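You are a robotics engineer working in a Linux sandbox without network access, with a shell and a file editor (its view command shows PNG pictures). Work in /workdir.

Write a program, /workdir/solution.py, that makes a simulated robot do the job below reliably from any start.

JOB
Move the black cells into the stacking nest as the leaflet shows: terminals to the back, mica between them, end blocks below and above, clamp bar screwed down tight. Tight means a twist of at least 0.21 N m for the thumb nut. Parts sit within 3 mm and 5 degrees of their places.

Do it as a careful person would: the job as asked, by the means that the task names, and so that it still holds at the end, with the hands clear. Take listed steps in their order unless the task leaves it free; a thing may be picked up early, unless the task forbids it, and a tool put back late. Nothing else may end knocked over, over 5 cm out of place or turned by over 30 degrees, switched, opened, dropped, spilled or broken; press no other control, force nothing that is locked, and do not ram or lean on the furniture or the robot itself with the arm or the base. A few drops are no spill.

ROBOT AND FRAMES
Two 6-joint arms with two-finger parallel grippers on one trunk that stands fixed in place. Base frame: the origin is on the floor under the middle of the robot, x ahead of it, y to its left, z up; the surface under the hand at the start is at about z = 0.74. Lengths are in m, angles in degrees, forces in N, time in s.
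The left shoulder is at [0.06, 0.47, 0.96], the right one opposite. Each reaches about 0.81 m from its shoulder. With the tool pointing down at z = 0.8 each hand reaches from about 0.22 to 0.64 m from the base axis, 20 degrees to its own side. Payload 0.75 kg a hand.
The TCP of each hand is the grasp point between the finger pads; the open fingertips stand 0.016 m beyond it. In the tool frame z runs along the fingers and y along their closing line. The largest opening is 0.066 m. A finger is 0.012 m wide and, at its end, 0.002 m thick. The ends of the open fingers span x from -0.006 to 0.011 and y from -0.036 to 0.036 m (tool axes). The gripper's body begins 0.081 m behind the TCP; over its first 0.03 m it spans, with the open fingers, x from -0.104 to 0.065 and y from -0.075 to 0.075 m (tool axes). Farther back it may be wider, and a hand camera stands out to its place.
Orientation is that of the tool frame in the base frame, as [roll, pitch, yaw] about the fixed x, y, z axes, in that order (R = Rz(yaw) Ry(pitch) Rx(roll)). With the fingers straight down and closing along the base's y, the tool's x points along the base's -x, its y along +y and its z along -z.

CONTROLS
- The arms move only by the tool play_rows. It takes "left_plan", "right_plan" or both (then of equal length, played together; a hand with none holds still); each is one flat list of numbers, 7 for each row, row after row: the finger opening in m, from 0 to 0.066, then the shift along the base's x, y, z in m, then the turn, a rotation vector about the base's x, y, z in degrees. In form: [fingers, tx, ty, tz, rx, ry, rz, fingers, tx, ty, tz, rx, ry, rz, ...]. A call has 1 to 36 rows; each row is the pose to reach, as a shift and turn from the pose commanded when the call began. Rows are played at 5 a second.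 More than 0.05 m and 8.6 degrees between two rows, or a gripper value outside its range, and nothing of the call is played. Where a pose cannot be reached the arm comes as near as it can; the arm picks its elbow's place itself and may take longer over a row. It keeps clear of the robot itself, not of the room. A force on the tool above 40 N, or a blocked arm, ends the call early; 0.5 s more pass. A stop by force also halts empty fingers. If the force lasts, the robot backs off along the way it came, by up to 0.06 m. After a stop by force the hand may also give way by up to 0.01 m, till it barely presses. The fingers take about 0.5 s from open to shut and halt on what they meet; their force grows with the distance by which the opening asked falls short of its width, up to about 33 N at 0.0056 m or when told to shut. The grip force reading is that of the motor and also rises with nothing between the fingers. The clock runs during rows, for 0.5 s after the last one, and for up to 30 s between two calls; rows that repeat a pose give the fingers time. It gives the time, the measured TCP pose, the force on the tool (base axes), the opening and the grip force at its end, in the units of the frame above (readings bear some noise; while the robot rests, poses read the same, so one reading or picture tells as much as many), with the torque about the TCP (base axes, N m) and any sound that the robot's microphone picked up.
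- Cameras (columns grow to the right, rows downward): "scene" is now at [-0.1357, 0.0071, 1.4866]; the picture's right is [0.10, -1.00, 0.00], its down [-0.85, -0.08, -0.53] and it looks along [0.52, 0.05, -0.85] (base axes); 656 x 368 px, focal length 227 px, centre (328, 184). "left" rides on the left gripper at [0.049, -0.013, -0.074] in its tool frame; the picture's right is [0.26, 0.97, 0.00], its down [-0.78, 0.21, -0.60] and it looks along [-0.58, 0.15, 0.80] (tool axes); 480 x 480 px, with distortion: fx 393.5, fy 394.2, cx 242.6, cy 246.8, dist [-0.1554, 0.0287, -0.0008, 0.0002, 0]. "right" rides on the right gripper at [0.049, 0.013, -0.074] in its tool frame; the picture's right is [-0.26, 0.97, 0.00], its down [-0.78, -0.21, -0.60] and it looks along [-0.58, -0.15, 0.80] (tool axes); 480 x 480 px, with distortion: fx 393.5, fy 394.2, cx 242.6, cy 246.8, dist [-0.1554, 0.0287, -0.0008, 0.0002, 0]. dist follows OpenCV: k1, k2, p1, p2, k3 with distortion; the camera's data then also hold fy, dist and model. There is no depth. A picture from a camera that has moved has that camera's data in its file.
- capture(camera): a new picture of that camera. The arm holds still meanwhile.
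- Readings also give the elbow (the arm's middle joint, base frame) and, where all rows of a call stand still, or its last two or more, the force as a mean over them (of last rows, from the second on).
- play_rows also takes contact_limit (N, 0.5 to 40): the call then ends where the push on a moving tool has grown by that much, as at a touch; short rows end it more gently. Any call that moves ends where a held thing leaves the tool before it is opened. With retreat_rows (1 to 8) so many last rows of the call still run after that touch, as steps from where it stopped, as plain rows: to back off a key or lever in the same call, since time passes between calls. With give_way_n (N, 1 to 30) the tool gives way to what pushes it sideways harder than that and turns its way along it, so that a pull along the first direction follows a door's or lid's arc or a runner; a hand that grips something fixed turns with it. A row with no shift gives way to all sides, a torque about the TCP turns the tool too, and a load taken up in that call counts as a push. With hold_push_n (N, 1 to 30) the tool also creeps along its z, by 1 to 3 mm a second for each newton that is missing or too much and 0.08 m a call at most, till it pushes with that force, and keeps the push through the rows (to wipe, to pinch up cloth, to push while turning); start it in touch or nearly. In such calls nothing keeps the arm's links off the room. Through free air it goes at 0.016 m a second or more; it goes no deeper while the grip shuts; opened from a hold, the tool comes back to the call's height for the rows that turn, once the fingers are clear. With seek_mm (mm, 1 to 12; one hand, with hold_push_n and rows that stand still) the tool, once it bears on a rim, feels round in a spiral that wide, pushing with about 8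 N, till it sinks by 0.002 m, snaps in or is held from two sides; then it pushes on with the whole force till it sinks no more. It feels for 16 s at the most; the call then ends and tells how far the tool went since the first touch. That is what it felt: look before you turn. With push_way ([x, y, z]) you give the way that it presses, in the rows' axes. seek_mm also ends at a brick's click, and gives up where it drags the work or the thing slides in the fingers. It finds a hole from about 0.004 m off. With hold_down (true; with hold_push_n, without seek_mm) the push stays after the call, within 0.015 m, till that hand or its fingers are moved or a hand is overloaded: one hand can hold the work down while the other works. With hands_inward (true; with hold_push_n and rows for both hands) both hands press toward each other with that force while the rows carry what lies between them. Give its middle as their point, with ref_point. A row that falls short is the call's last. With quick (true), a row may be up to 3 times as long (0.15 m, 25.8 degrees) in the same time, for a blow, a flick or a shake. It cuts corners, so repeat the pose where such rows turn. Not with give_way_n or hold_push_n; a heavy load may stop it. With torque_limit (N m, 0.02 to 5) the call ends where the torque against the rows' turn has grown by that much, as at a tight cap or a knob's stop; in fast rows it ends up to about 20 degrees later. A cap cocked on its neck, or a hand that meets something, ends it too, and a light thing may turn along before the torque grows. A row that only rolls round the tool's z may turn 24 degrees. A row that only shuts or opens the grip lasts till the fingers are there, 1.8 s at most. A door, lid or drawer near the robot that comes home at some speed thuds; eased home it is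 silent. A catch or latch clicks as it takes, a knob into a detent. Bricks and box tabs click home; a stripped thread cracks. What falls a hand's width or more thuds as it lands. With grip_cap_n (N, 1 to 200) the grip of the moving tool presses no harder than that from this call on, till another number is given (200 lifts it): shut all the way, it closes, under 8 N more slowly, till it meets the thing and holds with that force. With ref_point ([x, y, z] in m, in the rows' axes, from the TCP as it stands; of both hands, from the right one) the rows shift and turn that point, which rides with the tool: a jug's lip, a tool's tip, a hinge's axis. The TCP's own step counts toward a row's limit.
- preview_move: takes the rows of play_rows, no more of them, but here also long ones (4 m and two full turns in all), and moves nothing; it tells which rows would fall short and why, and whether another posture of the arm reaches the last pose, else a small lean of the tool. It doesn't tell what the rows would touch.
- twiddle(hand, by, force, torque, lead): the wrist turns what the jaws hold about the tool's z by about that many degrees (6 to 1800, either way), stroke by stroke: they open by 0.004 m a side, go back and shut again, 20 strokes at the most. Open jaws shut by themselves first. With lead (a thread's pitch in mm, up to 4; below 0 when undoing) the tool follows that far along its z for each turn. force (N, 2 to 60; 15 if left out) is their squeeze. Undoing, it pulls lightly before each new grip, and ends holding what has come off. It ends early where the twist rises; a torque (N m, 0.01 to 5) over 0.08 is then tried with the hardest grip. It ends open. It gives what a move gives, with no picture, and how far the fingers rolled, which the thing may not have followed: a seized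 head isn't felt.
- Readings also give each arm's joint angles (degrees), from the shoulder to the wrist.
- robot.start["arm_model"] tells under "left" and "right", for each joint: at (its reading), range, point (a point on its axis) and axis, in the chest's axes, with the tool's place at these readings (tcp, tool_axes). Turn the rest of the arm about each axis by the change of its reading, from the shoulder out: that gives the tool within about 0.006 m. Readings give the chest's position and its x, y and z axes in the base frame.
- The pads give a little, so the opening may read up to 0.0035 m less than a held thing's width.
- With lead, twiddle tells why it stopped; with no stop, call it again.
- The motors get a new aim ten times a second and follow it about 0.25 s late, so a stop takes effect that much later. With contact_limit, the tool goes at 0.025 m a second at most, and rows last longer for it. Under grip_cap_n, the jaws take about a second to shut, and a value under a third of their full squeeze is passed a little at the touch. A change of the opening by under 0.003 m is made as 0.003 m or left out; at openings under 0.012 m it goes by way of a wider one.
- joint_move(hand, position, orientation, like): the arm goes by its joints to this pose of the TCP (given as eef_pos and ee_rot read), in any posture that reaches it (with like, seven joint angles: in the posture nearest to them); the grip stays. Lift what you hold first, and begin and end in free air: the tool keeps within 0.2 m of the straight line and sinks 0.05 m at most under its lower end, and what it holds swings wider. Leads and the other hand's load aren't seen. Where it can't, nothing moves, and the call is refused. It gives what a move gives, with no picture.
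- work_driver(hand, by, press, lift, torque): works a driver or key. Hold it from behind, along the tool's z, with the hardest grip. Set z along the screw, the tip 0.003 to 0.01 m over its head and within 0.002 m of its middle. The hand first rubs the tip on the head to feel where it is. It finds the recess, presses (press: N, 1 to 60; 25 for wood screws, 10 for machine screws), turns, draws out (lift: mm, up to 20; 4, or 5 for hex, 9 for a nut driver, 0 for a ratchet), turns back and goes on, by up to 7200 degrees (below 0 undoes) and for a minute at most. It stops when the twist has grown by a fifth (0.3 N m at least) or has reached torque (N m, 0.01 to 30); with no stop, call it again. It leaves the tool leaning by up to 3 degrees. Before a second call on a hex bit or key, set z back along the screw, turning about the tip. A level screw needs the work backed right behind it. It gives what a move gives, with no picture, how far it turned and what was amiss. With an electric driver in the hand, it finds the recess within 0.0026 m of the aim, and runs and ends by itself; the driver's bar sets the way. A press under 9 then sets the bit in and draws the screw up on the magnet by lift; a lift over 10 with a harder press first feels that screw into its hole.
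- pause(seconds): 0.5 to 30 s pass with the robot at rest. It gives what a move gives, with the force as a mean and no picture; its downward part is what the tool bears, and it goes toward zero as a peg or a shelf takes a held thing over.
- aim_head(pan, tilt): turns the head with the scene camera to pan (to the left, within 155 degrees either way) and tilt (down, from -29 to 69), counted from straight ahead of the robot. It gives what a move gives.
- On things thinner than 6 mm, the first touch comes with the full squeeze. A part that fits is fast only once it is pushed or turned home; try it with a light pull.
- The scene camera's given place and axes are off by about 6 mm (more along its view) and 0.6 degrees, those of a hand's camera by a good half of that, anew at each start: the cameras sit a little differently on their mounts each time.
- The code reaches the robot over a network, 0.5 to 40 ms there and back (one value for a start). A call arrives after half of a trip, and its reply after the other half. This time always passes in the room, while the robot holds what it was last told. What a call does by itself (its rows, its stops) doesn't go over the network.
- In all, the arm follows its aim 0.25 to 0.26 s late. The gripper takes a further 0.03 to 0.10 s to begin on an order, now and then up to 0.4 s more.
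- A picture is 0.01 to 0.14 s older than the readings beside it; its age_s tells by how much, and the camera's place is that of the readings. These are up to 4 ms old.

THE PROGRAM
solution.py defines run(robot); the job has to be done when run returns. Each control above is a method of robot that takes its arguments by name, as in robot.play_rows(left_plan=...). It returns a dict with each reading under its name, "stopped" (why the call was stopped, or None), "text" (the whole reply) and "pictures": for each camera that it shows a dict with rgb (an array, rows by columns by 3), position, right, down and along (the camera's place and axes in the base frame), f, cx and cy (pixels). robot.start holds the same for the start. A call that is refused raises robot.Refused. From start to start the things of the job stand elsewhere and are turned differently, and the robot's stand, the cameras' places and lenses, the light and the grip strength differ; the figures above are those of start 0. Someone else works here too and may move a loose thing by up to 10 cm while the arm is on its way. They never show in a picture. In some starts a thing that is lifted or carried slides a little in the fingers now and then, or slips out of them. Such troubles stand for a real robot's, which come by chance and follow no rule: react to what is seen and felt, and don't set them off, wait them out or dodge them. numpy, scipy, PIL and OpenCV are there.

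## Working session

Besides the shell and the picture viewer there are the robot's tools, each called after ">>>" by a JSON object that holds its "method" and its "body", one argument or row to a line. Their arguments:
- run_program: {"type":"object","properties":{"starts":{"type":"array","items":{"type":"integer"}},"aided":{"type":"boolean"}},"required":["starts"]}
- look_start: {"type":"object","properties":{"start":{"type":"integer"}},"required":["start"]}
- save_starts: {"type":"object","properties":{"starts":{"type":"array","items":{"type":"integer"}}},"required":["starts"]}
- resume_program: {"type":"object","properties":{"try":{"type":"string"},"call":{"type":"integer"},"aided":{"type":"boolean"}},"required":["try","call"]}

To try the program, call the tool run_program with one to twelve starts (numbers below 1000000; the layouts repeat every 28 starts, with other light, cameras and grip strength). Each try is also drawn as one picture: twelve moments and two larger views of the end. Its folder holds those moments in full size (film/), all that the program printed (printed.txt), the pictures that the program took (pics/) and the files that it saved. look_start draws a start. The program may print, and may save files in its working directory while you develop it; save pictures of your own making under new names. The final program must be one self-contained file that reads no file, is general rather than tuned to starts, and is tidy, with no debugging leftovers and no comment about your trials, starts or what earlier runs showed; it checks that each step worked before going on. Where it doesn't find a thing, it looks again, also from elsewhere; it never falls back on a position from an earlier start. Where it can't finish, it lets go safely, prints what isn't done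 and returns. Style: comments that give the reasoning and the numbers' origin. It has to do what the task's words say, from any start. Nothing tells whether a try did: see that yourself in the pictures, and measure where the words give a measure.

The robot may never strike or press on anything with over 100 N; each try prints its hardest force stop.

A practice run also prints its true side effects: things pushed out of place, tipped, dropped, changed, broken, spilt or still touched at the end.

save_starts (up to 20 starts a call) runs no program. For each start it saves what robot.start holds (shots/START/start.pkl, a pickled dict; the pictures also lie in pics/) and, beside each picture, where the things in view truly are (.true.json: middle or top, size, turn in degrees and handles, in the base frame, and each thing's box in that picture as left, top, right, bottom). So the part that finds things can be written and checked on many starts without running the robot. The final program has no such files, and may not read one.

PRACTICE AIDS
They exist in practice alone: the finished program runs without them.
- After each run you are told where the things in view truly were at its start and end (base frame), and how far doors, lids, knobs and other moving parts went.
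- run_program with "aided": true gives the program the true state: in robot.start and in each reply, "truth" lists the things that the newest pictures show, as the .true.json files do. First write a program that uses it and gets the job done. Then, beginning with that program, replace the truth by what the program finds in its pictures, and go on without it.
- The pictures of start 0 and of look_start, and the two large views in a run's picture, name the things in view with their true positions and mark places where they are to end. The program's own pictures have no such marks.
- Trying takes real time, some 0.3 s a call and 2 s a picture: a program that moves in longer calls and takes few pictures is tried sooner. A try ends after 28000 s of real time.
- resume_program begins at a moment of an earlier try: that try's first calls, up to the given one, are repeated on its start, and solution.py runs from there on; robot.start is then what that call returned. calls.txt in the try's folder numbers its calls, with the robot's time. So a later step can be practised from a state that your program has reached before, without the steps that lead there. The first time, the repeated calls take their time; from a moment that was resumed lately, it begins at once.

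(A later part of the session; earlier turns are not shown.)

View /workdir/tmp/m1.png

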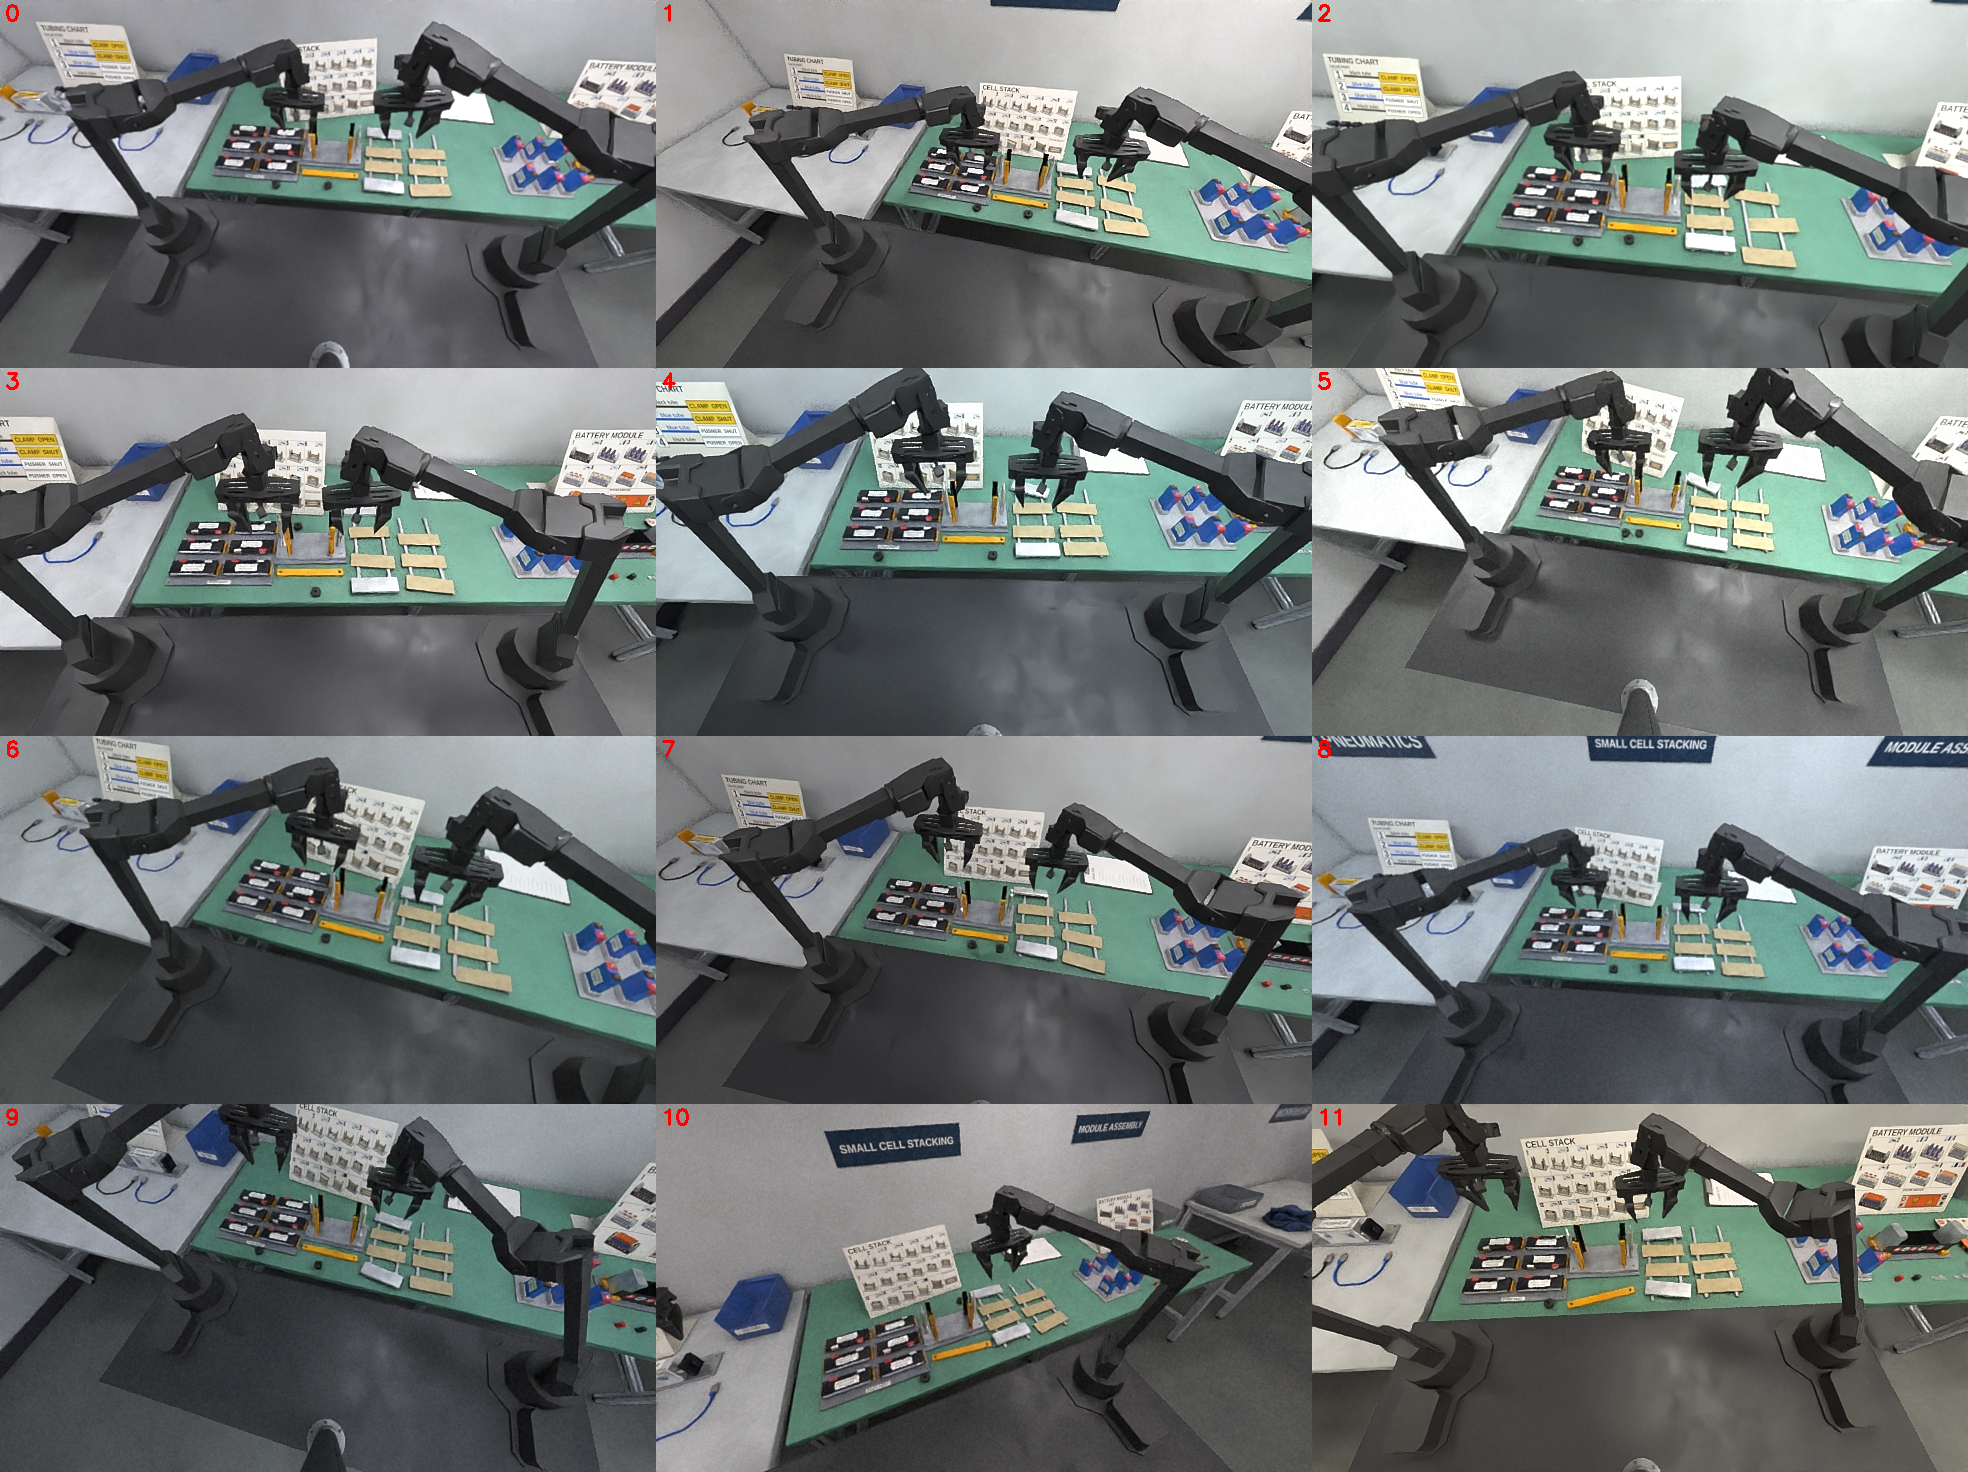

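View /workdir/tmp/z.png

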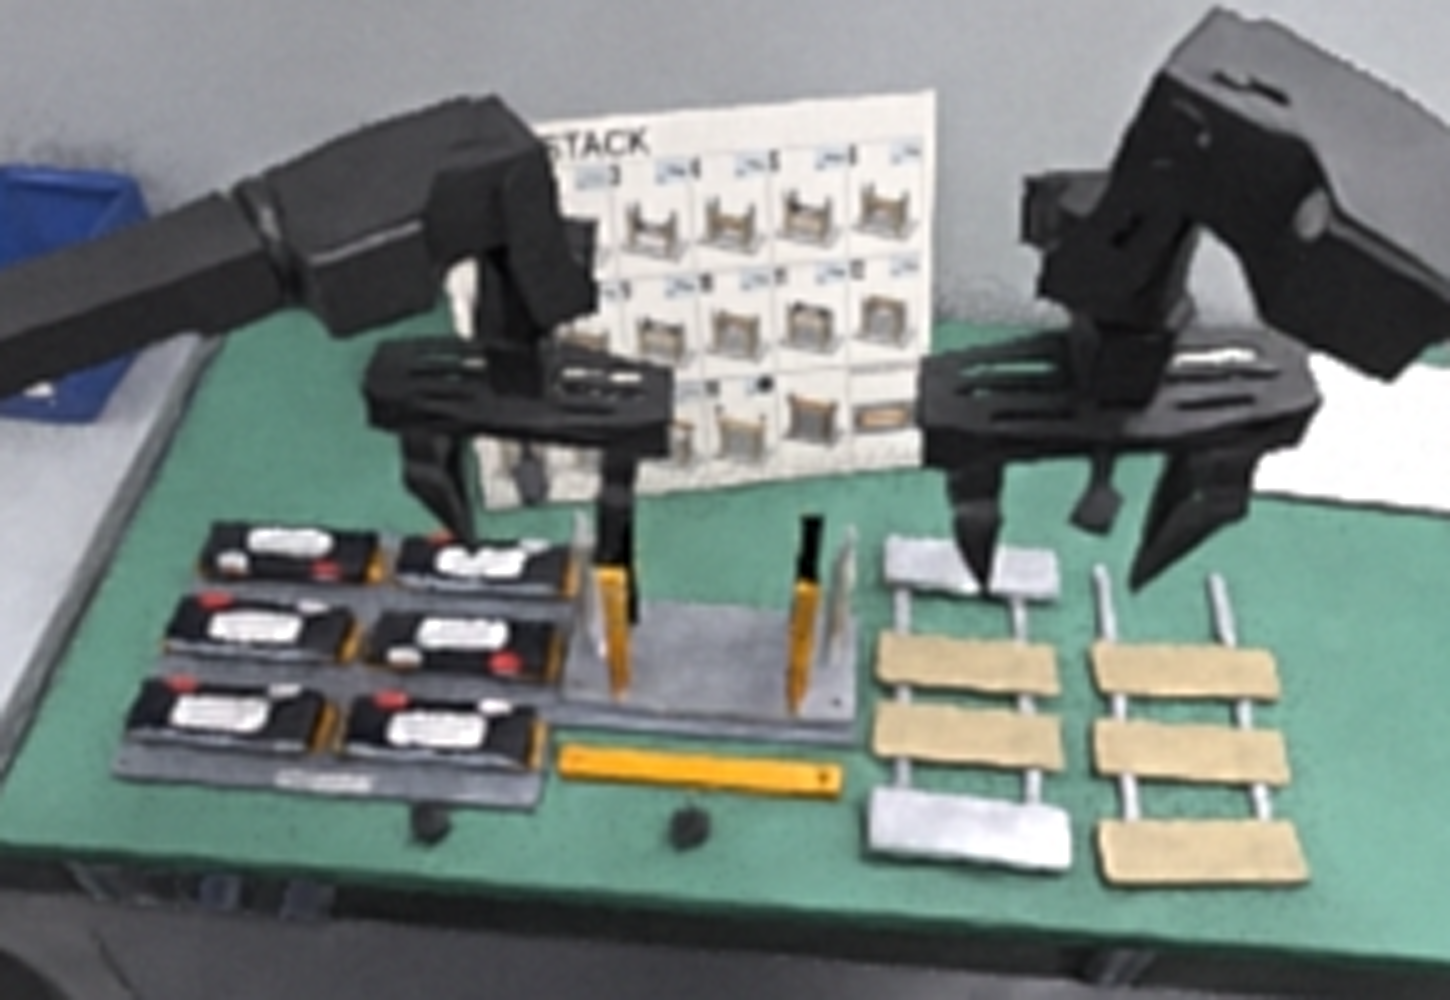

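```bash
cd /workdir; cat > solution.py <<'EOF'
import numpy as np, pickle
from scipy.spatial.transform import Rotation as Rot
def RR(rpy): return Rot.from_euler('xyz',rpy,degrees=True)
DOWN=RR([180,0,180])
def run(robot):
    st={'r':robot.start}
    log=[]
    def goto(h,p,R,g=0.066,n_it=2):
        for it in range(n_it):
            r=st['r']
            dp=np.array(p)-np.array(r[h+'_eef_pos'])
            dr=(R*RR(r[h+'_ee_rot']).inv()).as_rotvec(degrees=True)
            n=int(max(1,np.ceil(np.linalg.norm(dp)/0.03),np.ceil(np.linalg.norm(dr)/7)))
            rows=[]
            for i in range(1,n+1):
                rows+=[g,*(dp*i/n),*(dr*i/n)]
            st['r']=r=robot.play_rows(**{h+'_plan':[float(x) for x in rows]})
            print(h,'goto',np.round(p,3),'->',r[h+'_eef_pos'],r[h+'_ee_rot'],r[h+'_contact_force'],r[h+'_joint angles'],r['stopped'],list(r.get('pictures',{})))
    def cap(c):
        r=robot.capture(camera=c)
        log.append((c,r,st['r']))
        return r
    def ori(yaw,pitch=0,roll=0):
        return Rot.from_euler('z',yaw,degrees=True)*Rot.from_euler('y',-pitch,degrees=True)*Rot.from_euler('x',roll,degrees=True)*DOWN
    goto('right',[0.33,-0.3,1.05],ori(0))
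    print(st['r']['text'])
    r=cap('scene')
    print(r['text'], r.keys())
    goto('left',[0.50,0.08,1.0],ori(0,25)); cap('left')
    goto('left',[0.56,0.12,0.96],ori(0,30)); cap('left')
    goto('left',[0.56,0.03,0.96],ori(0,30)); cap('left')
    goto('left',[0.45,0.05,0.98],ori(0,-20)); cap('left')
    goto('left',[0.36,0.05,0.92],ori(0,0)); cap('left')
    goto('left',[0.475,0.05,0.98],ori(-90,0)); cap('left')
    goto('left',[0.475,0.05,0.92],ori(-90,0)); cap('left')
    goto('left',[0.475,0.257,0.92],ori(-90,0)); cap('left')
    goto('left',[0.475,0.257,0.83],ori(-90,0)); cap('left')
    goto('left',[0.475,0.3,0.92],ori(0,-20)); cap('left')
    goto('left',[0.33,0.25,0.83],ori(0,0)); cap('left')
    goto('left',[0.3,0.25,0.80],ori(0,0)); cap('left')
    goto('left',[0.3,0.4,1.05],ori(0,0)); cap('scene')
    goto('right',[0.425,-0.16,0.92],ori(90)); cap('right')
    goto('right',[0.425,-0.16,0.81],ori(90)); cap('right')
    goto('right',[0.425,-0.16,0.98],ori(90))
    goto('right',[0.475,0.05,0.98],ori(90)); cap('right')
    goto('right',[0.475,0.05,0.92],ori(90)); cap('right')
    goto('right',[0.475,0.05,0.98],ori(90))
    pickle.dump(log,open('log.pkl','wb'))
EOF
```

```text
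(no output)
```

>>> {"method": "run_program", "body": {
  "starts": [0],
  "aided": true
}}

```text
start 0: the program ran to its end; ended at 50 s after 58 calls; force stops 0; side effects: none; picture: runs/004_start0/film.png
truly, at the start (base frame, m): end block middle [0.334, -0.156, 0.756], turned -92.0 degrees; black cell middle [0.385, 0.257, 0.763], turned -90.0 degrees; mica strip middle [0.333, -0.331, 0.751], turned -85.0 degrees; black cell middle [0.471, 0.257, 0.763], turned 90.0 degrees; mica strip middle [0.425, -0.16, 0.751], turned -91.0 degrees; black cell middle [0.565, 0.257, 0.763], turned -90.0 degrees; mica strip middle [0.425, -0.335, 0.751], turned -90.0 degrees; black cell middle [0.385, 0.43, 0.763], turned -90.0 degrees; mica strip middle [0.5, -0.162, 0.751], turned -91.0 degrees; black cell middle [0.475, 0.43, 0.763], turned -90.0 degrees; mica strip middle [0.509, -0.343, 0.751], turned -88.0 degrees; black cell middle [0.561, 0.43, 0.763], turned 90.0 degrees; end block middle [0.604, -0.168, 0.756], turned -92.0 degrees; clamp bar middle [0.373, 0.05, 0.746], turned -90.0 degrees; thumb nut middle [0.305, 0.25, 0.749], turned -75.0 degrees; thumb nut middle [0.318, 0.052, 0.749], turned -41.0 degrees
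truly, at the end (base frame, m): end block middle [0.334, -0.156, 0.756], turned -92.0 degrees; black cell middle [0.385, 0.257, 0.763], turned -90.0 degrees; mica strip middle [0.333, -0.331, 0.751], turned -85.0 degrees; black cell middle [0.471, 0.257, 0.763], turned 90.0 degrees; mica strip middle [0.425, -0.16, 0.751], turned -91.0 degrees; black cell middle [0.565, 0.257, 0.763], turned -90.0 degrees; mica strip middle [0.425, -0.335, 0.751], turned -90.0 degrees; black cell middle [0.385, 0.43, 0.763], turned -90.0 degrees; mica strip middle [0.5, -0.162, 0.751], turned -91.0 degrees; black cell middle [0.475, 0.43, 0.763], turned -90.0 degrees; mica strip middle [0.509, -0.343, 0.751], turned -88.0 degrees; black cell middle [0.561, 0.43, 0.763], turned 90.0 degrees; end block middle [0.604, -0.168, 0.756], turned -92.0 degrees; clamp bar middle [0.373, 0.05, 0.746], turned -90.0 degrees; thumb nut middle [0.305, 0.25, 0.749], turned -75.0 degrees; thumb nut middle [0.318, 0.052, 0.749], turned -41.0 degrees
3] -> [0.3304, 0.2517, 0.8303] [180.0, 0.4, 180.0] [3.5, -2.2, -1.7] [39.1, 13.8, 0.0, 119.8, -0.3, 46.1, 39.2] None []
left goto [0.3  0.25 0.8 ] -> [0.3016, 0.2479, 0.8085] [-179.3, 1.0, 179.5] [0.7, -0.6, 2.1] [42.6, 13.9, 0.0, 125.7, -0.2, 39.2, 42.2] None []
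left goto [0.3  0.25 0.8 ] -> [0.2994, 0.2498, 0.7991] [179.9, 0.1, -179.9] [0.9, 0.1, 2.0] [42.7, 15.5, 0.0, 125.8, -0.2, 38.6, 42.8] None []
left goto [0.3  0.4  1.05] -> [0.2979, 0.3983, 1.0408] [179.7, -1.1, -179.7] [1.0, 0.0, -2.1] [16.7, -20.0, 0.0, 114.2, 0.1, 87.0, 16.9] None []
left goto [0.3  0.4  1.05] -> [0.3002, 0.4004, 1.0504] [-179.9, -0.4, -179.9] [0.8, -0.8, -1.7] [16.0, -20.3, 0.0, 112.6, 0.2, 88.1, 16.1] None []
right goto [ 0.425 -0.16   0.92 ] -> [0.4231, -0.1654, 0.9181] [178.2, 0.2, -90.3] [-4.4, -3.1, -0.7] [39.5, 27.1, 0.0, 78.8, 1.3, 75.4, -50.6] None []
right goto [ 0.425 -0.16   0.92 ] -> [0.4241, -0.1581, 0.9197] [179.9, 0.1, -89.7] [-4.2, -3.7, -0.2] [40.5, 27.2, 0.0, 78.2, 0.1, 74.5, -49.8] None []
right goto [ 0.425 -0.16   0.81 ] -> [0.4272, -0.1562, 0.8143] [-179.3, 0.5, -89.9] [0.6, 0.2, 1.4] [40.5, 35.6, 0.0, 85.5, -0.1, 58.0, -49.5] None []
right goto [ 0.425 -0.16   0.81 ] -> [0.4252, -0.1606, 0.809] [-179.7, 0.1, -90.1] [-0.7, 0.0, 1.2] [40.3, 35.7, 0.0, 86.5, -0.2, 57.5, -49.5] None []
right goto [ 0.425 -0.16   0.98 ] -> [0.4244, -0.1638, 0.9644] [178.8, -1.5, -90.3] [-0.1, 0.1, -3.1] [40.2, 26.0, 0.0, 71.6, -0.4, 84.3, -49.5] None []
right goto [ 0.425 -0.16   0.98 ] -> [0.4256, -0.1598, 0.9801] [179.5, 0.0, -90.0] [0.0, -0.3, -2.8] [40.2, 25.3, 0.0, 69.7, 0.2, 85.4, -49.9] None []
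right goto [0.475 0.05  0.98 ] -> [0.4486, -0.0609, 0.9936] [-179.0, 1.3, -89.6] [-2.7, -2.5, 0.0] [46.4, 53.9, 0.0, 15.8, 0.1, 108.8, -44.0] None []
right goto [0.475 0.05  0.98 ] -> [0.4487, -0.061, 0.9893] [-179.3, 0.9, -89.7] [1.6, 0.6, 0.1] [46.4, 55.6, 0.0, 13.1, 0.1, 110.2, -43.9] None []
right goto [0.475 0.05  0.92 ] -> [0.4502, -0.0597, 0.9815] [-179.6, 0.6, -89.7] [0.6, 1.5, -0.6] [46.4, 57.1, 0.0, 11.8, 0.1, 110.5, -43.9] None []
right goto [0.475 0.05  0.92 ] -> [0.4501, -0.0584, 0.9772] [-179.8, 0.4, -89.8] [0.6, 0.3, -2.5] [46.5, 57.9, 0.0, 11.0, 0.1, 110.7, -43.7] None []
right goto [0.475 0.05  0.98 ] -> [0.4499, -0.0589, 0.9743] [179.9, 0.0, -89.8] [0.6, 0.2, -1.0] [46.5, 58.0, 0.0, 11.3, 0.1, 110.7, -43.7] None []
right goto [0.475 0.05  0.98 ] -> [0.4488, -0.0577, 0.9744] [179.9, 0.0, -89.8] [0.1, 0.9, -2.2] [46.7, 58.1, 0.0, 11.3, 0.1, 110.8, -43.6] None []
```

View /workdir/runs/004_start0/film.png

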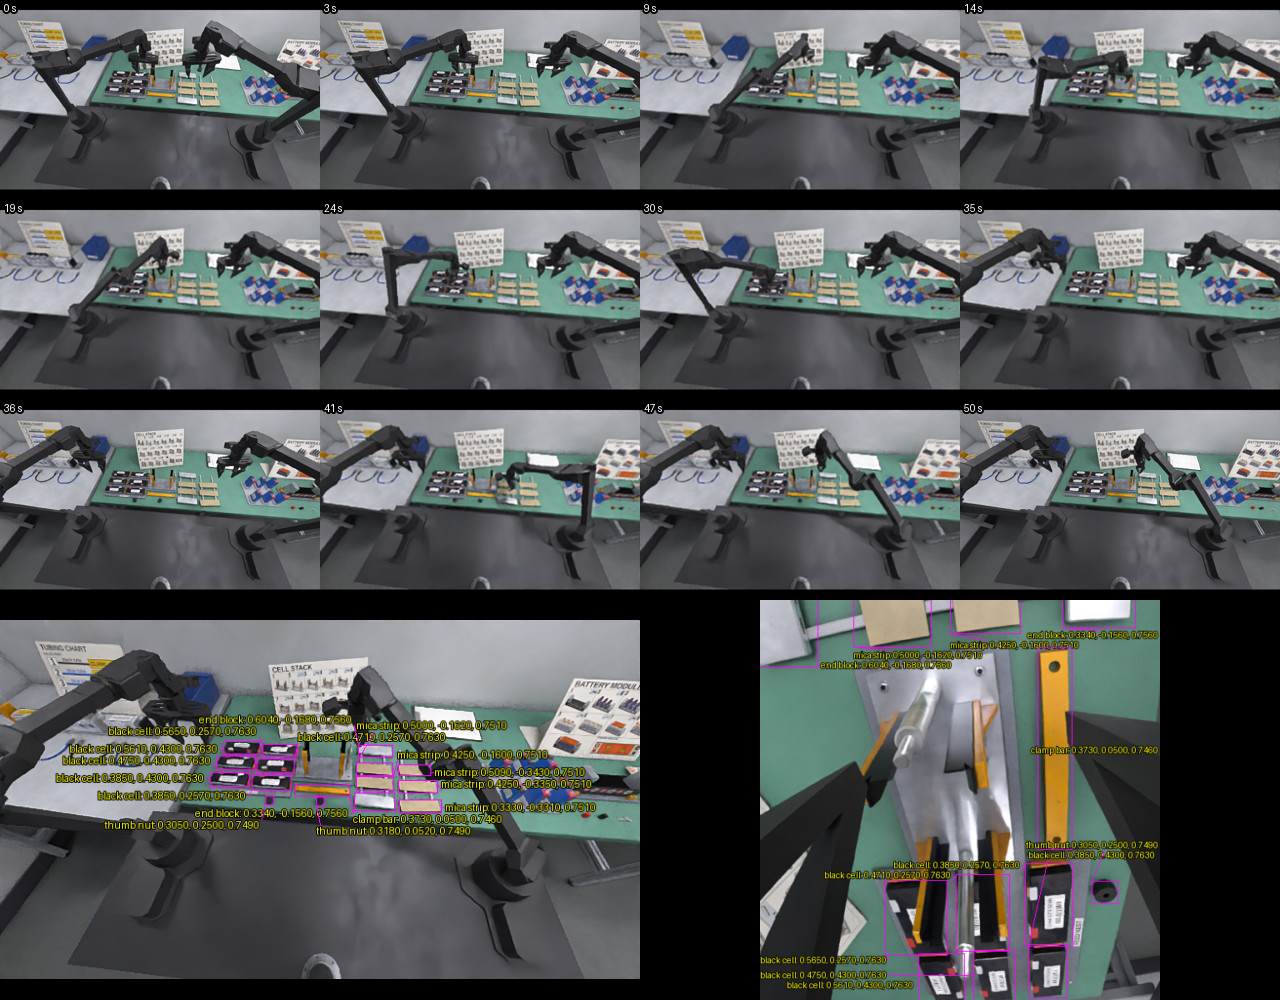

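```bash
cd /workdir; ls -R runs/004_start0 | tr '\n' ' '; cat runs/004_start0/printed.txt | cut -c1-220 | head -70; head -8 runs/004_start0/calls.txt | cut -c1-200
```

```text
runs/004_start0: calls.txt film film.png log.pkl pics printed.txt solution.py  runs/004_start0/film: 00_0s.png 01_3s.png 02_9s.png 03_14s.png 04_19s.png 05_24s.png 06_30s.png 07_35s.png 08_36s.png 09_41s.png 10_47s.png 11_50s.png  runs/004_start0/pics: 000_left.json 000_left.png 000_right.json 000_right.png 000_scene.json 000_scene.png 003_scene.json 003_scene.png 006_left.json 006_left.png 009_left.json 009_left.png 013_left.json 013_left.png 016_left.json 016_left.png 020_left.json 020_left.png 023_left.json 023_left.png 027_left.json 027_left.png 030_left.json 030_left.png 034_left.json 034_left.png 037_left.json 037_left.png 041_left.json 041_left.png 044_left.json 044_left.png 048_scene.json 048_scene.png 051_right.json 051_right.png 055_right.json 055_right.png 061_right.json 061_right.png 064_right.json 064_right.png right goto [ 0.33 -0.3   1.05] -> [0.3313, -0.299, 1.0512] [-179.9, -0.4, 179.8] [3.8, 1.8, 1.0] [32.1, -7.0, 0.0, 99.7, 0.2, 87.7, 32.2] None []
right goto [ 0.33 -0.3   1.05] -> [0.3296, -0.3005, 1.0497] [179.7, -0.2, -179.7] [3.0, 2.7, 1.3] [31.9, -7.7, 0.0, 100.7, 0.3, 87.0, 31.5] None []
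t: 2.7
left_eef_pos: [0.3259, 0.1359, 1.0337]
left_ee_rot: [179.3, -0.5, 179.8]
left_contact_force: [-1.4, 0.5, -0.6]
left_torque: [-0.06, -0.09, 0.01]
left_opening: 0.0659
left_grip_force: 0.0
left_joint angles: [51.5, 14.0, 0.0, 76.7, 0.0, 90.3, 51.2]
left_elbow: [0.1408, 0.368, 1.2371]
right_eef_pos: [0.3296, -0.3005, 1.0497]
right_ee_rot: [179.7, -0.2, -179.7]
right_contact_force: [3.0, 2.7, 1.3]
right_torque: [-0.05, 0.07, -0.04]
right_opening: 0.0659
right_grip_force: 0.1
right_joint angles: [31.9, -7.7, 0.0, 100.7, 0.3, 87.0, 31.5]
right_elbow: [0.0759, -0.46, 1.2651]
right joints allow a turn about the tool's z of: [140.0, -200.0]
chest position: [-0.0002, 0.0001, 0.96]
chest axes: [[1.0, 0.0, 0.0], [0.0, 1.0, 0.0], [0.0, 0.0, 1.0]]
head pan, tilt: [5.7, 58.3]
taken dict_keys(['stopped', 'text', 'taken', 'truth', 'pictures'])
left goto [0.5  0.08 1.  ] -> [0.4949, 0.0813, 0.9978] [-180.0, 24.3, 179.9] [-3.9, 4.5, -1.7] [47.7, 36.1, 0.0, 51.4, -18.1, 76.2, 49.4] None []
left goto [0.5  0.08 1.  ] -> [0.5009, 0.0785, 1.0005] [-179.8, 25.4, 179.8] [-4.2, 4.3, -1.7] [47.7, 37.1, 0.0, 49.6, -18.8, 76.2, 49.2] None []
left goto [0.56 0.12 0.96] -> [0.5632, 0.1188, 0.9632] [-179.4, 30.0, -179.3] [-1.0, -1.2, 2.0] [41.0, 38.9, 0.0, 54.8, -21.1, 64.1, 47.1] None []
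left goto [0.56 0.12 0.96] -> [0.5608, 0.1209, 0.9519] [179.3, 29.7, 179.6] [1.2, -2.6, 1.4] [41.1, 39.0, 0.0, 56.8, -21.9, 63.1, 47.2] None []
left goto [0.56 0.03 0.96] -> [0.558, 0.0471, 0.9589] [179.4, 30.2, 179.1] [-2.5, 1.3, 0.0] [46.8, 60.9, 0.0, 14.1, -21.7, 83.9, 44.3] None []
left goto [0.56 0.03 0.96] -> [0.5583, 0.0468, 0.9598] [179.6, 30.3, 179.3] [1.0, 0.3, 0.9] [46.8, 61.5, 0.0, 12.7, -21.7, 84.5, 44.1] None []
left goto [0.45 0.05 0.98] -> [0.5539, 0.0465, 0.9615] [-179.9, 29.2, 179.5] [-1.5, 1.8, 0.2] [46.8, 59.6, 0.0, 15.8, -20.7, 83.8, 44.6] None []
left goto [0.45 0.05 0.98] -> [0.5519, 0.0479, 0.9532] [179.3, 28.2, 179.1] [-1.2, 1.7, -1.4] [46.8, 59.5, 0.0, 17.3, -20.4, 83.7, 44.7] None []
left goto [0.36 0.05 0.92] -> [0.3634, 0.0501, 0.9207] [179.3, 0.0, -179.2] [3.1, -5.7, -0.8] [54.3, 35.8, 0.0, 63.5, -0.4, 81.3, 55.2] None []
left goto [0.36 0.05 0.92] -> [0.3596, 0.0522, 0.919] [179.6, -0.2, -179.7] [4.1, -5.9, 0.2] [54.4, 34.9, 0.0, 65.2, 0.0, 80.3, 54.6] None []
left goto [0.475 0.05  0.98 ] -> [0.4386, 0.0512, 0.9688] [-177.5, -0.5, 116.5] [-2.6, 2.4, -1.0] [47.1, 56.6, 0.0, 15.4, 2.4, 109.2, -15.7] None []
left goto [0.475 0.05  0.98 ] -> [0.4398, 0.0502, 0.9729] [-177.7, 0.4, 115.0] [-0.5, -0.1, 1.0] [47.0, 57.1, 0.0, 13.5, 2.4, 109.7, -17.2] None []
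left goto [0.475 0.05  0.92 ] -> [0.4567, 0.0518, 0.9488] [-179.0, 1.1, 102.4] [-1.5, 2.8, 0.8] [46.0, 58.3, 0.0, 15.9, 1.5, 105.4, -31.3] None []
left goto [0.475 0.05  0.92 ] -> [0.4593, 0.0525, 0.9356] [-178.8, 0.1, 98.7] [-1.6, 2.6, -1.1] [45.9, 60.3, 0.0, 14.6, 1.0, 105.8, -35.2] None []
left goto [0.475 0.257 0.92 ] -> [0.478, 0.2593, 0.9121] [-178.9, 0.0, 90.2] [4.8, -3.0, -0.4] [26.6, 26.1, 0.0, 81.6, 0.5, 73.3, -63.4] None []
left goto [0.475 0.257 0.92 ] -> [0.4736, 0.2564, 0.9206] [-180.0, 0.3, 89.6] [5.8, -3.3, 0.8] [27.2, 24.5, 0.0, 82.6, 0.2, 72.8, -63.3] None []
left goto [0.475 0.257 0.83 ] -> [0.4761, 0.2567, 0.8422] [178.5, 0.5, 90.2] [-0.3, 0.0, 1.8] [27.2, 30.0, 0.0, 89.7, -0.3, 58.9, -62.4] None []
left goto [0.475 0.257 0.83 ] -> [0.4718, 0.2581, 0.8277] [-179.8, -0.4, 90.0] [-2.5, 1.7, -0.2] [27.3, 31.7, 0.0, 89.7, -0.4, 59.0, -62.5] None []
left goto [0.475 0.3   0.92 ] -> [0.4755, 0.2974, 0.9188] [179.0, -20.2, 179.5] [-5.5, 1.9, -1.0] [20.0, 35.4, 0.0, 66.9, 5.7, 97.1, 19.0] None []
left goto [0.475 0.3   0.92 ] -> [0.4753, 0.2993, 0.9163] [179.4, -20.4, -179.9] [3.7, -1.2, 0.6] [19.6, 35.4, 0.0, 67.4, 6.2, 96.7, 19.2] None []
left goto [0.33 0.25 0.83] -> [0.3306, 0.2519, 0.832] [-179.9, -0.5, -179.6] [3.3, -2.6, -1.9] [38.6, 13.9, 0.0, 119.3, 0.5, 47.2, 38.6] None []
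left goto [0.33 0.25 0.83] -> [0.3304, 0.2517, 0.8303] [180.0, 0.4, 180.0] [3.5, -2.2, -1.7] [39.1, 13.8, 0.0, 119.8, -0.3, 46.1, 39.2] None []
left goto [0.3  0.25 0.8 ] -> [0.3016, 0.2479, 0.8085] [-179.3, 1.0, 179.5] [0.7, -0.6, 2.1] [42.6, 13.9, 0.0, 125.7, -0.2, 39.2, 42.2] None []
left goto [0.3  0.25 0.8 ] -> [0.2994, 0.2498, 0.7991] [179.9, 0.1, -179.9] [0.9, 0.1, 2.0] [42.7, 15.5, 0.0, 125.8, -0.2, 38.6, 42.8] None []
left goto [0.3  0.4  1.05] -> [0.2979, 0.3983, 1.0408] [179.7, -1.1, -179.7] [1.0, 0.0, -2.1] [16.7, -20.0, 0.0, 114.2, 0.1, 87.0, 16.9] None []
left goto [0.3  0.4  1.05] -> [0.3002, 0.4004, 1.0504] [-179.9, -0.4, -179.9] [0.8, -0.8, -1.7] [16.0, -20.3, 0.0, 112.6, 0.2, 88.1, 16.1] None []
right goto [ 0.425 -0.16   0.92 ] -> [0.4231, -0.1654, 0.9181] [178.2, 0.2, -90.3] [-4.4, -3.1, -0.7] [39.5, 27.1, 0.0, 78.8, 1.3, 75.4, -50.6] None []
right goto [ 0.425 -0.16   0.92 ] -> [0.4241, -0.1581, 0.9197] [179.9, 0.1, -89.7] [-4.2, -3.7, -0.2] [40.5, 27.2, 0.0, 78.2, 0.1, 74.5, -49.8] None []
right goto [ 0.425 -0.16   0.81 ] -> [0.4272, -0.1562, 0.8143] [-179.3, 0.5, -89.9] [0.6, 0.2, 1.4] [40.5, 35.6, 0.0, 85.5, -0.1, 58.0, -49.5] None []
right goto [ 0.425 -0.16   0.81 ] -> [0.4252, -0.1606, 0.809] [-179.7, 0.1, -90.1] [-0.7, 0.0, 1.2] [40.3, 35.7, 0.0, 86.5, -0.2, 57.5, -49.5] None []
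right goto [ 0.425 -0.16   0.98 ] -> [0.4244, -0.1638, 0.9644] [178.8, -1.5, -90.3] [-0.1, 0.1, -3.1] [40.2, 26.0, 0.0, 71.6, -0.4, 84.3, -49.5] None []
right goto [ 0.425 -0.16   0.98 ] -> [0.4256, -0.1598, 0.9801] [179.5, 0.0, -90.0] [0.0, -0.3, -2.8] [40.2, 25.3, 0.0, 69.7, 0.2, 85.4, -49.9] None []
right goto [0.475 0.05  0.98 ] -> [0.4486, -0.0609, 0.9936] [-179.0, 1.3, -89.6] [-2.7, -2.5, 0.0] [46.4, 53.9, 0.0, 15.8, 0.1, 108.8, -44.0] None []
right goto [0.475 0.05  0.98 ] -> [0.4487, -0.061, 0.9893] [-179.3, 0.9, -89.7] [1.6, 0.6, 0.1] [46.4, 55.6, 0.0, 13.1, 0.1, 110.2, -43.9] None []
right goto [0.475 0.05  0.92 ] -> [0.4502, -0.0597, 0.9815] [-179.6, 0.6, -89.7] [0.6, 1.5, -0.6] [46.4, 57.1, 0.0, 11.8, 0.1, 110.5, -43.9] None []
right goto [0.475 0.05  0.92 ] -> [0.4501, -0.0584, 0.9772] [-179.8, 0.4, -89.8] [0.6, 0.3, -2.5] [46.5, 57.9, 0.0, 11.0, 0.1, 110.7, -43.7] None []
right goto [0.475 0.05  0.98 ] -> [0.4499, -0.0589, 0.9743] [179.9, 0.0, -89.8] [0.6, 0.2, -1.0] [46.5, 58.0, 0.0, 11.3, 0.1, 110.7, -43.7] None []
right goto [0.475 0.05  0.98 ] -> [0.4488, -0.0577, 0.9744] [179.9, 0.0, -89.8] [0.1, 0.9, -2.2] [46.7, 58.1, 0.0, 11.3, 0.1, 110.8, -43.6] None []
1 2.0 s play_rows
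2 2.7 s play_rows
3 2.7 s capture
4 4.7 s play_rows
5 5.4 s play_rows
6 5.4 s capture
7 6.6 s play_rows
8 7.3 s play_rows
```

```bash
cd /workdir; cat > mont.py <<'EOF'
import sys,cv2,numpy as np,os
def mont(files,out,cols=3,scale=1.0,rot=False):
    ims=[]
    for f in files:
        im=cv2.imread(f) if isinstance(f,str) else f.copy()
        if rot: im=np.ascontiguousarray(im[::-1,::-1])
        if scale!=1: im=cv2.resize(im,None,fx=scale,fy=scale,interpolation=cv2.INTER_CUBIC if scale>1 else cv2.INTER_AREA)
        if isinstance(f,str): cv2.putText(im,os.path.basename(f)[:-4],(5,20),0,0.6,(0,0,255),2)
        ims.append(im)
    H=max(i.shape[0] for i in ims);W=max(i.shape[1] for i in ims)
    ims=[cv2.copyMakeBorder(i,0,H-i.shape[0],0,W-i.shape[1],0) for i in ims]
    while len(ims)%cols: ims.append(np.zeros_like(ims[0]))
    cv2.imwrite(out,np.vstack([np.hstack(ims[i:i+cols]) for i in range(0,len(ims),cols)]))
if __name__=='__main__':
    out,cols,scale,rot=sys.argv[1],int(sys.argv[2]),float(sys.argv[3]),int(sys.argv[4])
    mont(sys.argv[5:],out,cols,scale,rot)
EOF
P=runs/004_start0/pics; python3 mont.py tmp/a.png 2 2 1 $P/009_left.png $P/013_left.png; python3 mont.py tmp/b.png 3 1.3 1 $P/020_left.png $P/027_left.png $P/030_left.png $P/034_left.png $P/037_left.png $P/044_left.png $P/051_right.png $P/055_right.png $P/061_right.png
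```

```text
(no output)
```

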